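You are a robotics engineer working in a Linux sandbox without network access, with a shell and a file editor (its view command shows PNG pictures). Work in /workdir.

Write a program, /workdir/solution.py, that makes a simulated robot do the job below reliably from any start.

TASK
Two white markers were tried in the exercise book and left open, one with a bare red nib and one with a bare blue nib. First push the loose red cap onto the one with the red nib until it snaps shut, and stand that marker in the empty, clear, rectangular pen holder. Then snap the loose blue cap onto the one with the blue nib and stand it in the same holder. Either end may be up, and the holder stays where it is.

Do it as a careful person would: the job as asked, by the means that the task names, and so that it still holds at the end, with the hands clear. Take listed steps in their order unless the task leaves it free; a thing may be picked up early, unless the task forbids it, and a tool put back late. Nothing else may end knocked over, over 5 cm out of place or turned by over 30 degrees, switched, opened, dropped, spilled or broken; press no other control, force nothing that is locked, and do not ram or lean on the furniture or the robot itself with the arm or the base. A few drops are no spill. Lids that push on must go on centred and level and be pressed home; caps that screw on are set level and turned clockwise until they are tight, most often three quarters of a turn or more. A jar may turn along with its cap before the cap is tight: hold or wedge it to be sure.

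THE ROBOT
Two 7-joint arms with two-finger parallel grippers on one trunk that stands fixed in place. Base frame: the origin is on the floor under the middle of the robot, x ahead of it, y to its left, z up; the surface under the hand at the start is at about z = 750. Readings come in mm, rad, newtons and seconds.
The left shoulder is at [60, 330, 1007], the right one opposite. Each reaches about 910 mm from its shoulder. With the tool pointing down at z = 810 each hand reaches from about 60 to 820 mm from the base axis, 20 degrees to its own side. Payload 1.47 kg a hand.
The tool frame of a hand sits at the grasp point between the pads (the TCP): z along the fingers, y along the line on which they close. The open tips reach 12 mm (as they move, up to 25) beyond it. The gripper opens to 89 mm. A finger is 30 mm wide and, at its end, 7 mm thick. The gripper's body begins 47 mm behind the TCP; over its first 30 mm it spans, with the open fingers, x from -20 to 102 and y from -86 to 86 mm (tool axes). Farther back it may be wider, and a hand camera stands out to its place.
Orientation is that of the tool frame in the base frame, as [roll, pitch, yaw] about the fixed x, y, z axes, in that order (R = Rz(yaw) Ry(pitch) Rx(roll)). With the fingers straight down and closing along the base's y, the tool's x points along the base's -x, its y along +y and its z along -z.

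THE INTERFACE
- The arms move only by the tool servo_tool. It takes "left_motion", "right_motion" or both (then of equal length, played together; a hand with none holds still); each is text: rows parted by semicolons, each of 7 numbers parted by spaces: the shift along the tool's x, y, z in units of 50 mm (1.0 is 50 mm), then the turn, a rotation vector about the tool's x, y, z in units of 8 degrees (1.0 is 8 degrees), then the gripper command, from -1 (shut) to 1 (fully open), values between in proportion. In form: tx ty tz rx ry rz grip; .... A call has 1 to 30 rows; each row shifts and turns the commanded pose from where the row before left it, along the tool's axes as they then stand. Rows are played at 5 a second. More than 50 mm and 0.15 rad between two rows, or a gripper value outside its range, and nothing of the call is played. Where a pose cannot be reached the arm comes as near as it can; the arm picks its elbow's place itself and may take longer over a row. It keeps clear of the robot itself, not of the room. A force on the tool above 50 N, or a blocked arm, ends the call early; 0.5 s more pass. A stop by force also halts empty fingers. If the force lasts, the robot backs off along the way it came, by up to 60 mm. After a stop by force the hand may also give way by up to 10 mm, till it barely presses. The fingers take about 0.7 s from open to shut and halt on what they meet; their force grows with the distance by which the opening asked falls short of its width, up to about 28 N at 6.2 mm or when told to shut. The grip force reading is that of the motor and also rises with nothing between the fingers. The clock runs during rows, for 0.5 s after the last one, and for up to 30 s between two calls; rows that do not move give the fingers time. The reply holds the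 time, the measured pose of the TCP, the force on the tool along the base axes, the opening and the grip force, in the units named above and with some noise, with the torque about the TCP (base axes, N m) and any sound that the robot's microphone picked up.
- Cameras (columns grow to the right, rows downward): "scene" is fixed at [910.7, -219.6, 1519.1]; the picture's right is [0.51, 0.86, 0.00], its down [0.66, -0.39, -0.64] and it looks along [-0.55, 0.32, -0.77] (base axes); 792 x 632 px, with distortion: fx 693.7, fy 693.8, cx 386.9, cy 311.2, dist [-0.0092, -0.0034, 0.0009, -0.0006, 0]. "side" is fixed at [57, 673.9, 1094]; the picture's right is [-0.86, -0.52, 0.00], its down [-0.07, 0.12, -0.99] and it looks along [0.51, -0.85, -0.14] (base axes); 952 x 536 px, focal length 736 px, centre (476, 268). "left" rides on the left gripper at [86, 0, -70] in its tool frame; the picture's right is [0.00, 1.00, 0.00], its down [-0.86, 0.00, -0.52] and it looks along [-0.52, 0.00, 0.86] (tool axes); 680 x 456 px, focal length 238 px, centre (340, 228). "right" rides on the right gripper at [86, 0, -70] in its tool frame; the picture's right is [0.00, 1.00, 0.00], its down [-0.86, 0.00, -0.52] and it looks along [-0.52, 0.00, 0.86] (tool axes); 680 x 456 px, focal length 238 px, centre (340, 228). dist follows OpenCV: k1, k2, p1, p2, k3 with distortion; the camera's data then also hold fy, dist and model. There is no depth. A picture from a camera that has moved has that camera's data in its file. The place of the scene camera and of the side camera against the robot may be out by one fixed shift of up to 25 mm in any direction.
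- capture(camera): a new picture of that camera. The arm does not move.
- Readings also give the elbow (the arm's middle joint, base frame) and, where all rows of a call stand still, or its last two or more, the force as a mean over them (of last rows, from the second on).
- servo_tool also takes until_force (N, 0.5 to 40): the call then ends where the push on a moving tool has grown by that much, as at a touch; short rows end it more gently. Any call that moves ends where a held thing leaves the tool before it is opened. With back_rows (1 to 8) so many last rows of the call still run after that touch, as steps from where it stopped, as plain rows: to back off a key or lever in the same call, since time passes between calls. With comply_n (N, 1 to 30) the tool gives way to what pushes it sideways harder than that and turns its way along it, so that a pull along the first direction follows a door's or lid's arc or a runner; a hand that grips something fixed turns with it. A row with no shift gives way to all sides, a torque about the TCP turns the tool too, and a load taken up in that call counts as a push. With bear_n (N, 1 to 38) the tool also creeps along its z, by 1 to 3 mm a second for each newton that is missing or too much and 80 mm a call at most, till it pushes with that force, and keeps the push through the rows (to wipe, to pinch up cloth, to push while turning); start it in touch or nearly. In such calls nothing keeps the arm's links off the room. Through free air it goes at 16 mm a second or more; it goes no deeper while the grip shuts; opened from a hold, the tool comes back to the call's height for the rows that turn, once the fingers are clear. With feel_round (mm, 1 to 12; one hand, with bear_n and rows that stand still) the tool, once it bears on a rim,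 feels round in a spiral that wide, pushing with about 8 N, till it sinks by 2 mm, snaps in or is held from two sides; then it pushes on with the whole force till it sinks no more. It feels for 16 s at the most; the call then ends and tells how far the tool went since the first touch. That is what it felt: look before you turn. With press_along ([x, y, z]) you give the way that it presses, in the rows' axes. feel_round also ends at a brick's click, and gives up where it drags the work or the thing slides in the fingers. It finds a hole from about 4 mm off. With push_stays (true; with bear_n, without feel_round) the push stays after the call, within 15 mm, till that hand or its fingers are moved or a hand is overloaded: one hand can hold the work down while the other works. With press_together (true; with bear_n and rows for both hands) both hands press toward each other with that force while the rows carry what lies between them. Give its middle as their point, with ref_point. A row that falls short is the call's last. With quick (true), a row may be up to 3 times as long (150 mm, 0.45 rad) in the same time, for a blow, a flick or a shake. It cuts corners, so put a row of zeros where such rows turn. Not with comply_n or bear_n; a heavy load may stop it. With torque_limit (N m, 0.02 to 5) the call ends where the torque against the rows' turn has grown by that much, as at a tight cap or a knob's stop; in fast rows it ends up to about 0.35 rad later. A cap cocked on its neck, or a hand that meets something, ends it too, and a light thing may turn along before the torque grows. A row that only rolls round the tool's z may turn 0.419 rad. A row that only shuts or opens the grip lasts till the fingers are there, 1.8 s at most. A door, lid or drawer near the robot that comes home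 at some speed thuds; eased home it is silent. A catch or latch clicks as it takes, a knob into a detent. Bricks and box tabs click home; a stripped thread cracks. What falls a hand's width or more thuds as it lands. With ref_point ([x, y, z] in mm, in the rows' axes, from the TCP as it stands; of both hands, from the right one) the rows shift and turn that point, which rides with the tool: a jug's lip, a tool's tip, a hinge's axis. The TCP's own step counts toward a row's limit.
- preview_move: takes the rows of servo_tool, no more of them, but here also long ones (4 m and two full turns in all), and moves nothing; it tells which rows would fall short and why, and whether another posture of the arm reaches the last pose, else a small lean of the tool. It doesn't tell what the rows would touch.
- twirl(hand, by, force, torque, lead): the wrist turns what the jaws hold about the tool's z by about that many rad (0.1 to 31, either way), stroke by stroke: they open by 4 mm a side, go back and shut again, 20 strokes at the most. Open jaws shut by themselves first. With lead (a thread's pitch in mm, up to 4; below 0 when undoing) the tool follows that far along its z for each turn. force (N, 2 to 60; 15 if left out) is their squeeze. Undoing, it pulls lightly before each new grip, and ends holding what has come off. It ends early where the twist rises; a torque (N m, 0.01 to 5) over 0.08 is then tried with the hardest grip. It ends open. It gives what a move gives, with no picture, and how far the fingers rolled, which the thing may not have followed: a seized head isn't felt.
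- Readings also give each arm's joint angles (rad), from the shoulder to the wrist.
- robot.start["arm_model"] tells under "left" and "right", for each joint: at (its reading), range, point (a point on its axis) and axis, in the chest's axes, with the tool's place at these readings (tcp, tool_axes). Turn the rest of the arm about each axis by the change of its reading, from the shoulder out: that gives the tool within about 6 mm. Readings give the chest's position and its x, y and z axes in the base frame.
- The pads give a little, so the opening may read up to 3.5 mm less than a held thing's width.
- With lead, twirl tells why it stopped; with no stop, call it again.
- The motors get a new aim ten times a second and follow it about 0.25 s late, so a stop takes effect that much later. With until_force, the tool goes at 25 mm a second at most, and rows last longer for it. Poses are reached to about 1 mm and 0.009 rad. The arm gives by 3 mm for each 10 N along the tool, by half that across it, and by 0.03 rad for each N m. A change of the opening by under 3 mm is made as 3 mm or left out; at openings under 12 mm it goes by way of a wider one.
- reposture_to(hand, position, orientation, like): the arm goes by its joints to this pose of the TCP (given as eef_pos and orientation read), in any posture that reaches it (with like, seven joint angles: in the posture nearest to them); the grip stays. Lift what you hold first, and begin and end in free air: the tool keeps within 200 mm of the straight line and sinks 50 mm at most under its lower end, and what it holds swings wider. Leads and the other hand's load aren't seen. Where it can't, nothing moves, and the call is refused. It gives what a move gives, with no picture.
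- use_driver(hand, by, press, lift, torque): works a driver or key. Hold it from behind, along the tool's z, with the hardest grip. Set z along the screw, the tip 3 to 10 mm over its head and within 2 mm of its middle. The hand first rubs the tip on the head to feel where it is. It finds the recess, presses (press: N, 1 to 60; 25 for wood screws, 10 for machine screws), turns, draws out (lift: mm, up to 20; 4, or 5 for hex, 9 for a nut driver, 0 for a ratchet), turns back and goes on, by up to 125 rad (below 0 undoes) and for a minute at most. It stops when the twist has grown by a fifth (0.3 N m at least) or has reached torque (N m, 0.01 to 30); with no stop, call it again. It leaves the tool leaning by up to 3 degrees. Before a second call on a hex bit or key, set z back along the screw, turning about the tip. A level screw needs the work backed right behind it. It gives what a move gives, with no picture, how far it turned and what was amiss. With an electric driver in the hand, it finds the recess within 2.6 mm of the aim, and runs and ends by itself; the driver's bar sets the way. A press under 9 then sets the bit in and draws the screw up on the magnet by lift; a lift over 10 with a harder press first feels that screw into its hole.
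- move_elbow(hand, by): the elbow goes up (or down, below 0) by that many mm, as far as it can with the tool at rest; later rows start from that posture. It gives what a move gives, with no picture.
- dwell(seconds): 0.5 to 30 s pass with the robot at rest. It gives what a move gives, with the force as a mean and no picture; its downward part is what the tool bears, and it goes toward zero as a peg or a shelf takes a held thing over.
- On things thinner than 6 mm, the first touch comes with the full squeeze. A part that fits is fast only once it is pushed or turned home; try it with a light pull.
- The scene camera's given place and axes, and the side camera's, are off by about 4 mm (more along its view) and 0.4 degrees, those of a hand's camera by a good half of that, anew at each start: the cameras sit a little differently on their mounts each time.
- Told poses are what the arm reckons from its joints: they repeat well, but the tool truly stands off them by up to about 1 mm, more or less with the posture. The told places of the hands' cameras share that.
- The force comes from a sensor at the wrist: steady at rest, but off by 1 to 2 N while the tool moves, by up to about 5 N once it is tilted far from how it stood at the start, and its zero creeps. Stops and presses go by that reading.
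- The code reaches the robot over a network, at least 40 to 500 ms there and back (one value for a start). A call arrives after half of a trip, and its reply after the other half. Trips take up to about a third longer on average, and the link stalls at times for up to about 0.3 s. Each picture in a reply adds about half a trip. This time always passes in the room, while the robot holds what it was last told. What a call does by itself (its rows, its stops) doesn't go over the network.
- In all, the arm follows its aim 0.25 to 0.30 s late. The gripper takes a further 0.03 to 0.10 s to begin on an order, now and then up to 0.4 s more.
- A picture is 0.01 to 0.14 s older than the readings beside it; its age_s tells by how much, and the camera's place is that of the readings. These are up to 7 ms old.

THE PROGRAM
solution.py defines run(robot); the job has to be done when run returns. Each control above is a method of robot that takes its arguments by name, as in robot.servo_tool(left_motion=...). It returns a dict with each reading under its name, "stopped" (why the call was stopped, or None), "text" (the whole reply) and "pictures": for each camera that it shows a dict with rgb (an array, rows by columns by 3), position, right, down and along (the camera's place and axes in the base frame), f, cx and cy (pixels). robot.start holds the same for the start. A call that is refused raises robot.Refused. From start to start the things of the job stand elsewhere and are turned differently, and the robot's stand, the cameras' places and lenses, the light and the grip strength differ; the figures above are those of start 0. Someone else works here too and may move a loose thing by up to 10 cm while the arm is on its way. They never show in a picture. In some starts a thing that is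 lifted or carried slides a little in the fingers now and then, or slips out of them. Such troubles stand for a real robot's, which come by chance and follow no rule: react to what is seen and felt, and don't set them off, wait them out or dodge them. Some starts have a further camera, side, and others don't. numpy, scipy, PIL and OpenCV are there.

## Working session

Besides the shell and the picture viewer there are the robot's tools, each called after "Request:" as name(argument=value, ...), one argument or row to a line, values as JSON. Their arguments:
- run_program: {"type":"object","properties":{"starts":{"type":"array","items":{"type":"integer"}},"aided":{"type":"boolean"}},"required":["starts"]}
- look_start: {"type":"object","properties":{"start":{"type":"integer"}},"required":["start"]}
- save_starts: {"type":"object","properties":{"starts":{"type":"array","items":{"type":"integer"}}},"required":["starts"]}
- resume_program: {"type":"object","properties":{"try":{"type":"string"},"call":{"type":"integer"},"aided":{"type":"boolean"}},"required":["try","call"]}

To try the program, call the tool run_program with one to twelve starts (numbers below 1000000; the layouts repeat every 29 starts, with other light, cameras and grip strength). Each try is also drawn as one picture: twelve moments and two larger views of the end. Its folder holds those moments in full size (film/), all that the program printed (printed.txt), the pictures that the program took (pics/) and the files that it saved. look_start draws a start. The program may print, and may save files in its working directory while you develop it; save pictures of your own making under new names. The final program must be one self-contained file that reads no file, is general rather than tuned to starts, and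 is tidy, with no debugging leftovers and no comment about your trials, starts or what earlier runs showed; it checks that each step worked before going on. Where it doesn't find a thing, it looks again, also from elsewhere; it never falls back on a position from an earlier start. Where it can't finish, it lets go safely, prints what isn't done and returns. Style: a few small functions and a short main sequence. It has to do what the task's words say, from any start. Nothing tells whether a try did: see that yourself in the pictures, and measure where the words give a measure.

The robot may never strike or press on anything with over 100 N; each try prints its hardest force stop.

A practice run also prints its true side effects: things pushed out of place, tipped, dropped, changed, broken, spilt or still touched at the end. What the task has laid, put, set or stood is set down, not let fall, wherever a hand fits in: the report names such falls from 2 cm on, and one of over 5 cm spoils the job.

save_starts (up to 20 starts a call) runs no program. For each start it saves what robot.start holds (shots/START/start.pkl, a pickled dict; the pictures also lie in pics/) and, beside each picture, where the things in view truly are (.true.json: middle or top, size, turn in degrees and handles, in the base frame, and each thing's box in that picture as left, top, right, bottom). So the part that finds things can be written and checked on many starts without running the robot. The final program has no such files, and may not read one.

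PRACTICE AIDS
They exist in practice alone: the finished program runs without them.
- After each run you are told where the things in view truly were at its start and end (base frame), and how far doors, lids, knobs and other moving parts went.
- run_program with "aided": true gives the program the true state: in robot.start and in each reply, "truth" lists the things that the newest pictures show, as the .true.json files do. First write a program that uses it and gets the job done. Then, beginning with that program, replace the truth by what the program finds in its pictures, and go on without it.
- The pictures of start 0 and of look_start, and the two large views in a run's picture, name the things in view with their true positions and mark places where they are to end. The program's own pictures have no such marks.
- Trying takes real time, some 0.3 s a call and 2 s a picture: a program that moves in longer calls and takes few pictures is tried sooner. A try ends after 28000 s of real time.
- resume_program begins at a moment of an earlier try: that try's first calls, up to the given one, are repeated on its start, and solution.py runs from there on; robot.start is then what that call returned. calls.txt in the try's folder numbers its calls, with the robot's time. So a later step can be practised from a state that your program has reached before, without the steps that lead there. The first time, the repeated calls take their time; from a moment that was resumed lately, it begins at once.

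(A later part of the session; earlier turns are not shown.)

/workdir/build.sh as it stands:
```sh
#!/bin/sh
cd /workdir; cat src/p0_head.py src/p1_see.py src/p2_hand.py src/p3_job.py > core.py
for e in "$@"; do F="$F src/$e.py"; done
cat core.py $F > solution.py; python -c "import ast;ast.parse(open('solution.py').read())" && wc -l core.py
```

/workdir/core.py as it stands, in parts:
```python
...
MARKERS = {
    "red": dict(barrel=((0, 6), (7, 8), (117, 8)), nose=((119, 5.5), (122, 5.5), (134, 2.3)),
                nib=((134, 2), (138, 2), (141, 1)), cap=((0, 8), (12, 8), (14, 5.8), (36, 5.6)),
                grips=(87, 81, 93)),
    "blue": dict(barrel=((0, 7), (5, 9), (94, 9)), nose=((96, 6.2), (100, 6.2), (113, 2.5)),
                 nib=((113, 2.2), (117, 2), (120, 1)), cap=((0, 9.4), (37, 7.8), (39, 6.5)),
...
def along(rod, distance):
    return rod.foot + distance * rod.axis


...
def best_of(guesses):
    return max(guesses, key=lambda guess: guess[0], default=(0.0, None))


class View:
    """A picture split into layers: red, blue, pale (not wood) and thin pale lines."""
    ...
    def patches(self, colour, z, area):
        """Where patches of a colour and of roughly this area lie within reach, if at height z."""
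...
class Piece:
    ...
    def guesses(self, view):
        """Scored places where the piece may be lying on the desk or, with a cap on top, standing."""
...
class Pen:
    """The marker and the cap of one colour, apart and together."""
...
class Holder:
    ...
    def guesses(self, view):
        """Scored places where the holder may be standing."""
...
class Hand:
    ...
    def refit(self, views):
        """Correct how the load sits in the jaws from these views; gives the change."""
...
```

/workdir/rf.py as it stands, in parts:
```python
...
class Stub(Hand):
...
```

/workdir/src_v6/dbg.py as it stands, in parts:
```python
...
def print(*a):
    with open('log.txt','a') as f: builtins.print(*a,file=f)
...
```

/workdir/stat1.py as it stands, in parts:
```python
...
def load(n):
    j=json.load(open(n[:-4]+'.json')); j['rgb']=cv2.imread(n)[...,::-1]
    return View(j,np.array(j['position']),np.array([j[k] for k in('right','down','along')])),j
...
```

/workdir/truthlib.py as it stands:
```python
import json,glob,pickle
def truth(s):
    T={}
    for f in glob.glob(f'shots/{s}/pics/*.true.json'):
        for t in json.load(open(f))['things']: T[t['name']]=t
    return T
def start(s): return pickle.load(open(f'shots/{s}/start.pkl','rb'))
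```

```bash
cd /workdir && cat rf4.py | head -50; cat > cmp2.py <<'EOF'
import json,cv2,glob,pickle,sys,time,numpy as np
from multiprocessing import Pool
import core as new, core_v2 as old
cv2.setNumThreads(1)
N={'red':'red whiteboard marker','blue':'blue big-tank marker'}
def one(f):
    p=pickle.load(open(f,'rb')); T=p['T']; out=[]
    for M in (old,new):
        v=M.View(p['pic'],p['eye'],p['axes'])
        for c in N:
            pen=M.Pen(c,**M.MARKERS[c]); m,k,h=T.get(N[c]),T.get(N[c]+' cap'),T.get('pen holder')
            if h and np.linalg.norm((p['eye']-h['centre'])[:2])<90:
                hit=any(np.linalg.norm((a-h['centre'])[:2])<70 for a in v.patches(c,750+pen.whole.mark,pen.cap.area))
                inside=bool(k and k['centre'][2]>840 and k['centre'][2]<900 and np.linalg.norm(np.subtract(k['centre'],h['centre'])[:2])<70)
                out.append((M.__name__,c,'holder',inside,hit,f))
            if not(m and k): continue
            joined=np.linalg.norm(np.subtract(m['centre'],k['centre']))<70 and abs(m['centre'][2]-k['centre'][2])<3
            for piece,t in ((pen.whole,m),) if joined else ((pen.marker,m),(pen.cap,k)):
                if t['centre'][2]<775 and np.linalg.norm((p['eye']-t['centre'])[:2])<70:
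                    s,r=M.best_of(piece.guesses(v))
                    e=np.linalg.norm(M.along(r,(pen.cap if piece.is_cap else pen.marker).length/2)-t['centre']) if r else 999
                    out.append((M.__name__,c,piece.kind,s,e,f))
    return out
if __name__=='__main__':
    R=sum(Pool().map(one,sorted(glob.glob('runs/02[3-9]_*/v*_look_at.pkl')+glob.glob('runs/03[0-2]_*/v*_look_at.pkl'))),[])
    for kind in ('holder','open marker','cap','capped marker'):
      for c in N:
        for m in ('core_v2','core'):
            r=[x for x in R if x[:3]==(m,c,kind)]
            if kind=='holder': print(m,c,kind,{(a,b):sum(x[3:5]==(a,b) for x in r) for a in(True,False) for b in(True,False)},[x[5] for x in r if x[3]!=x[4]][:4])
            elif r:
                s=np.array([x[3] for x in r]); e=np.array([x[4] for x in r])
                print(f'{m:8s}{c:5s}{kind:14s} n {len(r)} low',np.sort(s)[:4].round(2),'med %.2f'%np.median(s),'err med %.1f'%np.median(e),np.sort(e)[-4:].round(1))
EOF
time python3 cmp2.py
```

```text
import sys,glob,pickle,os
from multiprocessing import Pool
import numpy as np,cv2
from core import *
from rf import TN,P
from rf2 import H
np.set_printoptions(precision=1,suppress=True,linewidth=200)
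def mod(v,pic,mode):
    r,g,b=cv2.GaussianBlur(pic['rgb'].astype('float32'),(0,0),0.6).transpose(2,0,1)
    if 'h' in mode:
        v.layers['red']=ramp((r-g-np.abs(g-b))/(r+25),0.1,0.3); v.layers['blue']=ramp((b-np.maximum(r,g))/(b+25),0.15,0.32)
    if 'c' in mode:
        for c in ('red','blue'): v.layers[c]=cv2.morphologyEx(v.layers[c],cv2.MORPH_CLOSE,np.ones((9,9)))
    if 's' in mode:
        for c in ('red','blue'): v.layers[c]=np.minimum(v.layers[c]*2,1)
def one(a):
    ab,mode=a; D=[pickle.load(open(f,'rb')) for f in ab]; out={}
    views=[View(x['pic'],x['eye'],x['axes']) for x in D]
    for v,x in zip(views,D): mod(v,x['pic'],mode)
    for h in D[0]['hands']:
        if not h[2]: return None
        hand=H(*h); name=h[2]
        try: ch=hand.refit(views)
        except Trouble: return None
        rod=hand.carried; t=D[1]['T'][TN[name]]; L=hand.piece.length
        out['cap' if 'cap' in name else 'marker']=(rod,t,L,hand.rot)
    (c,ct,cl,R),(m,mt,ml,_)=out['cap'],out['marker']
    tilt=lambda r:np.degrees(np.arccos(min(1,r.axis[2])))
    mid=(along(c,cl/2)-ct['centre'])-(along(m,ml/2)-mt['centre'])
    mouth=(c.foot-ct['centre'])-(along(m,ml)-mt['centre'])
    return ab[0][5:-17],name,mid@R,(mouth@R if ct['tilt']<=1 and mt['tilt']<=1 else None),tilt(c)-ct['tilt']
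if __name__=='__main__':
    jobs=[]
    for d in sorted(sum([glob.glob(g) for g in sys.argv[2:]],[])):
        fs=sorted(glob.glob(d+'/v*_put_cap_on.pkl')); jobs+=list(zip(fs[::2],fs[1::2]))
    for mode in sys.argv[1].split(','):
        R=[r for r in Pool(2).map(one,[(j,mode) for j in jobs]) if r]
        for col in ('red','blue'):
            Q=[r for r in R if col in r[1]]; A=np.array([r[2][:2] for r in Q]); B=np.array([r[3][:2] for r in Q if r[3] is not None]); T=np.abs([r[4] for r in Q])
            print(mode,col,len(Q),'mid mean',A.mean(0),'sd',A.std(0),'| mouth',len(B),B.mean(0),B.std(0),'max %.1f'%np.linalg.norm(B,axis=1).max(),'| tilt med %.1f max %.0f'%(np.median(T),T.max()))
        if os.environ.get('V'):
            for r in R: print(r)
core_v2 red holder {(True, True): 353, (True, False): 2, (False, True): 19, (False, False): 219} ['runs/023_start16/v17_r_look_at.pkl', 'runs/023_start4/v03_r_look_at.pkl', 'runs/023_start6/v26_l_look_at.pkl', 'runs/023_start9/v03_l_look_at.pkl']
core red holder {(True, True): 353, (True, False): 2, (False, True): 23, (False, False): 215} ['runs/023_start16/v17_r_look_at.pkl', 'runs/023_start4/v03_r_look_at.pkl', 'runs/023_start6/v26_l_look_at.pkl', 'runs/023_start9/v03_l_look_at.pkl']
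core_v2 blue holder {(True, True): 141, (True, False): 0, (False, True): 62, (False, False): 390} ['runs/023_start4/v03_r_look_at.pkl', 'runs/023_start4/v12_r_look_at.pkl', 'runs/023_start4/v13_r_look_at.pkl', 'runs/023_start4/v15_r_look_at.pkl']
core blue holder {(True, True): 141, (True, False): 0, (False, True): 63, (False, False): 389} ['runs/023_start4/v03_r_look_at.pkl', 'runs/023_start4/v12_r_look_at.pkl', 'runs/023_start4/v13_r_look_at.pkl', 'runs/023_start4/v15_r_look_at.pkl']
core_v2 red  open marker    n 91 low [0.53 0.53 0.54 0.54] med 0.60 err med 1.3 [2.1 2.2 2.2 2.7]
core    red  open marker    n 91 low [0.59 0.59 0.59 0.6 ] med 0.65 err med 1.4 [2.2 2.2 2.4 2.4]
core_v2 blue open marker    n 117 low [0.53 0.54 0.54 0.54] med 0.59 err med 1.5 [3.  3.2 3.2 3.3]
core    blue open marker    n 117 low [0.54 0.54 0.55 0.55] med 0.59 err med 1.4 [3.3 3.3 3.3 3.5]
core_v2 red  cap            n 101 low [0.56 0.56 0.74 0.75] med 0.87 err med 1.2 [2.  2.1 2.1 2.3]
core    red  cap            n 101 low [0.64 0.73 0.78 0.79] med 0.88 err med 1.2 [2.  2.1 2.1 2.3]
core_v2 blue cap            n 123 low [0.74 0.87 0.88 0.89] med 0.93 err med 1.1 [2.5 2.7 2.8 3. ]
core    blue cap            n 123 low [0.9 0.9 0.9 0.9] med 0.93 err med 1.2 [2.5 2.6 2.7 2.8]
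core_v2 red  capped marker  n 1 low [0.76] med 0.76 err med 1.6 [1.6]
core    red  capped marker  n 1 low [0.76] med 0.76 err med 1.3 [1.3]
real	1m8.439s
user	2m4.128s
sys	0m8.240s
```

```bash
cd /workdir && echo NEW && python3 rf4.py x 'runs/02[4-9]_*' 'runs/03[0-2]_*' && mkdir -p /tmp/oldcore && cp core_v2.py /tmp/oldcore/core.py && cp rf.py rf2.py rf4.py truthlib.py /tmp/oldcore/ && ln -sfn /workdir/runs /tmp/oldcore/runs && ln -sfn /workdir/shots /tmp/oldcore/shots && cd /tmp/oldcore && echo OLD && python3 rf4.py x 'runs/02[4-9]_*' 'runs/03[0-2]_*'
```

```text
NEWTraceback (most recent call last):
  File "/workdir/rf4.py", line 5, in <module>
    from rf import TN,P
ImportError: cannot import name 'P' from 'rf' (/workdir/rf.py). Did you mean: 'UP'?
```

```bash
cd /workdir && cat rf.py | head -30; cat rf2.py | head -30
```

```text
import pickle,glob,sys,numpy as np
from multiprocessing import Pool
from core import *
class Stub(Hand):
    def __init__(s,pos,rot,piece,load): s._p,s._r,s.piece,s.load,s.side=pos,rot,piece,Rod(*load),'left'
    pos=property(lambda s:s._p); rot=property(lambda s:s._r)
TN={'red':'red whiteboard marker','blue':'blue big-tank marker'}
def one(f):
    n=int(f.split('/')[-1].split('_')[0][1:]); g=glob.glob(f.rsplit('/',1)[0]+'/v%02d_r_stand_in_holder.pkl'%(n+1))
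    if not g: return
    a,b=(pickle.load(open(x,'rb')) for x in (f,g[0])); pos,rot,name,load=a['hands'][1]
    c='red' if 'red' in name else 'blue'; pen=Pen(c,**MARKERS[c]); m,k=(np.array(b['T'][TN[c]+e]['centre']) for e in('',' cap'))
    true=m-unit(k-m)*pen.marker.length/2; out=[]
    rng=np.random.default_rng(n)
    for slide in (0,1):
        ld=Rod(*load)
        if slide:
            R=Rotation.from_rotvec([0,rng.choice([-12,12]),0],degrees=True); mk=along(ld,pen.whole.mark)+[rng.uniform(-5,5),0,rng.uniform(-5,5)]
            ld=Rod(mk-pen.whole.mark*R.apply(ld.axis),R.apply(ld.axis))
        for use in ((a,b),(b,)):
            h=Stub(pos,rot,pen.whole,ld)
            try: h.refit([View(p['pic'],p['eye'],p['axes']) for p in use]); e=h.carried.foot-true; out+=[np.linalg.norm(e[:2]),abs(e[2])]
            except Trouble: out+=[99,99]
    return f[5:-22],out
if __name__=='__main__':
    fs=sorted(glob.glob('runs/02[5-9]_*/v*_l_stand_in_holder.pkl')+glob.glob('runs/03*/v*_l_stand_in_holder.pkl'))
    R=[r for r in Pool(6).map(one,fs) if r]; A=np.array([r[1] for r in R]); np.set_printoptions(precision=1,suppress=True,linewidth=150)
    print(len(R),'columns: (both xy z, watcher xy z) as is, then with a wrong belief'); print('median',np.median(A,0)); print('90%',np.percentile(A,90,0)); print('max',A.max(0))
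    for n,o in R:
        if max(o[::2])>7: print(n,np.array(o))
import sys,glob,pickle
from multiprocessing import Pool
import numpy as np
import core as C
from core import *
from rf import TN,P
class H(Hand):
    def __init__(s,pos,rot,name,load): s._p,s._r,s.piece,s.load,s.side=pos,rot,P[name],Rod(*load),'x'
    pos=property(lambda s:s._p); rot=property(lambda s:s._r)
def one(ab):
    a,b=ab; D=[pickle.load(open(f,'rb')) for f in ab]; out=[]
    views=[View(x['pic'],x['eye'],x['axes']) for x in D]
    for h in D[0]['hands']:
        if not h[2]: continue
        hand=H(*h); before=hand.carried; name=h[2]
        try: ch=hand.refit(views)
        except Trouble: ch=-1
        rod=hand.carried; t=D[1]['T'][TN[name]]; L=hand.piece.length if 'capped' not in name else (141 if 'red' in name else 120)
        tilt=lambda r:np.degrees(np.arccos(min(1,r.axis[2])))
        out.append((a[5:].replace('_put_cap_on.pkl','').replace('_stand_in_holder.pkl',''),name,ch,along(rod,L/2)-t['centre'],along(before,L/2)-t['centre'],tilt(rod),tilt(before),t['tilt']))
    return out
if __name__=='__main__':
    jobs=[]
    for d in sys.argv[1:]:
        fs=sorted(glob.glob(d+'/v*_put_cap_on.pkl')+glob.glob(d+'/v*_stand_in_holder.pkl')); jobs+=list(zip(fs[::2],fs[1::2]))
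    R=[r for o in Pool(2).map(one,jobs) for r in o]
    for nm in P:
        E=np.array([r[3] for r in R if r[1]==nm]); T=np.array([abs(r[5]-r[7]) for r in R if r[1]==nm])
        print(nm,len(E),'xy median %.1f z mean %.1f tilt median %.1f'%(np.median(np.linalg.norm(E[:,:2],axis=1)),E[:,2].mean(),np.median(T)))
    for r in R:
```

```bash
cd /workdir && cat > rf5.py <<'EOF'
import sys,glob,pickle
from multiprocessing import Pool
import numpy as np,cv2
from core import *
from rf import Stub
cv2.setNumThreads(1)
np.set_printoptions(precision=1,suppress=True,linewidth=200)
P,TN={},{}
for c,n in {'red':'red whiteboard marker','blue':'blue big-tank marker'}.items():
    pen=Pen(c,**MARKERS[c])
    for p in (pen.marker,pen.cap,pen.whole): P[p.name]=p; TN[p.name]=n+(' cap' if p.is_cap else '')
def one(ab):
    D=[pickle.load(open(f,'rb')) for f in ab]; out={}
    views=[View(x['pic'],x['eye'],x['axes']) for x in D]
    for h in D[0]['hands']:
        if h[2] not in P: return None
        hand=Stub(h[0],h[1],P[h[2]],h[3]); name=h[2]
        try: ch=hand.refit(views)
        except Trouble: return None
        out['cap' if hand.piece.is_cap else 'marker']=(hand.carried,D[1]['T'][TN[name]],hand.piece.length,hand.rot)
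    (c,ct,cl,R),(m,mt,ml,_)=out['cap'],out['marker']
    tilt=lambda r:np.degrees(np.arccos(min(1,r.axis[2])))
    mid=(along(c,cl/2)-ct['centre'])-(along(m,ml/2)-mt['centre'])
    mouth=(c.foot-ct['centre'])-(along(m,ml)-mt['centre'])
    return ab[0][5:-17],name,mid@R,(mouth@R if ct['tilt']<=1 and mt['tilt']<=1 else None),tilt(c)-ct['tilt']
if __name__=='__main__':
    jobs=[]
    for d in sorted(sum([glob.glob(g) for g in sys.argv[1:]],[])):
        fs=sorted(glob.glob(d+'/v*_put_cap_on.pkl')); jobs+=list(zip(fs[::2],fs[1::2]))
    R=[r for r in Pool(2).map(one,jobs) if r]
    for col in ('red','blue'):
        Q=[r for r in R if col in r[1]]; A=np.array([r[2][:2] for r in Q]); B=np.array([r[3][:2] for r in Q if r[3] is not None]); T=np.abs([r[4] for r in Q])
        print(col,len(Q),'mid mean',A.mean(0),'sd',A.std(0),'| mouth',len(B),B.mean(0),B.std(0),'max %.1f'%np.linalg.norm(B,axis=1).max(),'| tilt med %.1f max %.0f'%(np.median(T),T.max()))
EOF
cp rf5.py /tmp/oldcore/ 2>/dev/null || { mkdir -p /tmp/oldcore; cp rf5.py /tmp/oldcore/; }
cp core_v2.py /tmp/oldcore/core.py; cp rf.py /tmp/oldcore/; ln -sfn /workdir/runs /tmp/oldcore/runs
echo NEW; python3 rf5.py 'runs/02[4-9]_*' 'runs/03[0-2]_*'; python3 rf.py | head -6
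cd /tmp/oldcore; echo OLD; python3 rf5.py 'runs/02[4-9]_*' 'runs/03[0-2]_*'; python3 rf.py | head -6
```

```text
NEW
red 25 mid mean [ 1.9 -0.2] sd [1.  0.5] | mouth 17 [-0.8  0.1] [7.4 0.5] max 21.4 | tilt med 1.1 max 11
blue 25 mid mean [ 1.7 -0.4] sd [1.2 0.6] | mouth 9 [-1.  -0.4] [5.9 0.7] max 17.6 | tilt med 1.0 max 9
73 columns: (both xy z, watcher xy z) as is, then with a wrong belief
median [1.6 1.5 1.5 1.2 1.8 1.7 1.5 1.2]
90% [3.4 3.4 2.8 2.2 3.7 3.5 2.8 2.2]
max [17.8  5.7  3.8  3.1 27.6  5.4  3.8  3.5]
027_start19/v23 [12.9  0.4  1.7  0.4  3.7  0.2  1.7  0.2]
029_start19/v17 [ 2.3  0.5  0.4  1.9 17.6  0.5  1.   0.8]
OLD
red 25 mid mean [ 2.  -0.2] sd [0.8 0.5] | mouth 17 [-0.8  0.1] [7.5 0.6] max 21.6 | tilt med 1.7 max 8
blue 25 mid mean [ 1.7 -0.4] sd [1.4 0.6] | mouth 9 [-1.1 -0.4] [5.9 0.7] max 17.8 | tilt med 1.0 max 10
73 columns: (both xy z, watcher xy z) as is, then with a wrong belief
median [1.7 1.5 1.5 1.2 2.  1.7 1.6 1.1]
90% [3.4 3.3 2.9 2.2 3.7 3.5 2.9 2.2]
max [17.8  4.4  3.8  3.5 27.6  5.6  3.6  4. ]
027_start19/v23 [12.9  0.9  1.7  0.4  2.   0.1  1.7  0.2]
029_start19/v17 [ 2.3  0.5  0.4  1.9 17.6  0.5  1.   0.8]
```

```bash
cd /workdir && ./build.sh && cp solution.py final_v3.py && diff final_v2.py solution.py
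```

```text
937 core.py
139,140c139,142
<         red = ramp((r - np.maximum(g, b)) / (r + 25), 0.22, 0.52)
<         blue = ramp((b - np.maximum(r, g)) / (b + 25), 0.2, 0.5)
---
>         pale = ramp((b + 5) / (g + 5), 0.6, 1.0)
>         redness, blueness = (r - np.maximum(g, b)) / (r + 25), (b - np.maximum(r, g)) / (b + 25)
>         red = ramp(redness - np.median(redness[pale < 0.5]), 0.06, 0.38)       # redder than the wood
>         blue = ramp(blueness - np.median(blueness[pale > 0.9]), 0.13, 0.43)    # bluer than white and grey
142,143c144
<         self.layers = {"red": red, "blue": blue, "pale": ramp((b + 5) / (g + 5), 0.6, 1.0),
<                        "lines": ramp(lines, 0.03, 0.3)}
---
>         self.layers = {"red": red, "blue": blue, "pale": pale, "lines": ramp(lines, 0.03, 0.3)}
163c164
<         _, _, stats, middles = cv2.connectedComponentsWithStats((self.layers[colour] > 0.3).astype("uint8"))
---
>         _, _, stats, middles = cv2.connectedComponentsWithStats((self.layers[colour] > 0.2).astype("uint8"))
```

Request:
run_program(
  starts=[114],
)

```text
start 114: the program ran to its end; ended at 492 s after 257 calls; force stops 0; side effects: none; picture: runs/039_start114/film.png
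truly, at the start (base frame, mm): red whiteboard marker middle [520.0, -191.0, 758.0], turned 117.0 degrees; pen holder middle [372.0, 20.0, 801.0], turned -161.0 degrees; blue big-tank marker middle [433.0, -120.0, 759.0], turned 86.0 degrees; blue big-tank marker cap middle [430.0, 119.0, 769.0], turned -90.0 degrees; red whiteboard marker cap middle [550.0, 150.0, 768.0], turned -90.0 degrees
truly, at the end (base frame, mm): red whiteboard marker middle [400.0, 19.0, 823.0], turned -102.0 degrees; pen holder middle [370.0, 21.0, 801.0], turned -162.0 degrees; blue big-tank marker middle [343.0, 22.0, 814.0], turned -106.0 degrees; scale tare key middle [673.0, 285.0, 766.0], slid to -0.0 (shut 0.0, open 2.0); scale power key middle [688.0, 396.0, 766.0], slid to -0.0 (shut 0.0, open 2.0); desk scale middle [756.0, 329.0, 759.0], turned -98.0 degrees; charging pad middle [650.0, -535.0, 754.0], turned -90.0 degrees; red whiteboard marker cap middle [412.0, 10.0, 885.0], turned -131.0 degrees; blue big-tank marker cap middle [335.0, 28.0, 865.0], turned -167.0 degrees; exercise book's right page middle [757.0, -90.0, 754.0], its own corners [[644.0, -35.0, 752.0], [661.0, -171.0, 754.0], [870.0, -145.0, 753.0], [852.0, -8.0, 752.0]], 100% lying open; charging pad lead middle [750.0, -579.0, 752.0]; exercise book middle [757.0, -91.0, 752.0], turned -83.0 degrees; exercise book's left page middle [739.0, 49.0, 754.0], its own corners [[627.0, 104.0, 753.0], [644.0, -33.0, 752.0], [852.0, -6.0, 752.0], [835.0, 130.0, 756.0]], 100% lying open; game controller middle [862.0, -287.0, 768.0], turned -90.0 degrees; exercise book cover middle [740.0, 47.0, 752.0], turned to 0.0 degrees (shut 180.0, open 0.0); small whiteboard middle [700.0, 660.0, 753.0], turned -87.0 degrees
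truly, parts that move: scale tare key slides from 0 (shut) to 2 (open) mm: -0 at the start, -0 to -0 on the way, -0 at the end; scale power key slides from 0 (shut) to 2 (open) mm: -0 at the start, -0 to -0 on the way, -0 at the end; exercise book cover turns from 180 (shut) to 0 (open) degrees: 0 at the start, 0 to 0 on the way, 0 at the end
```

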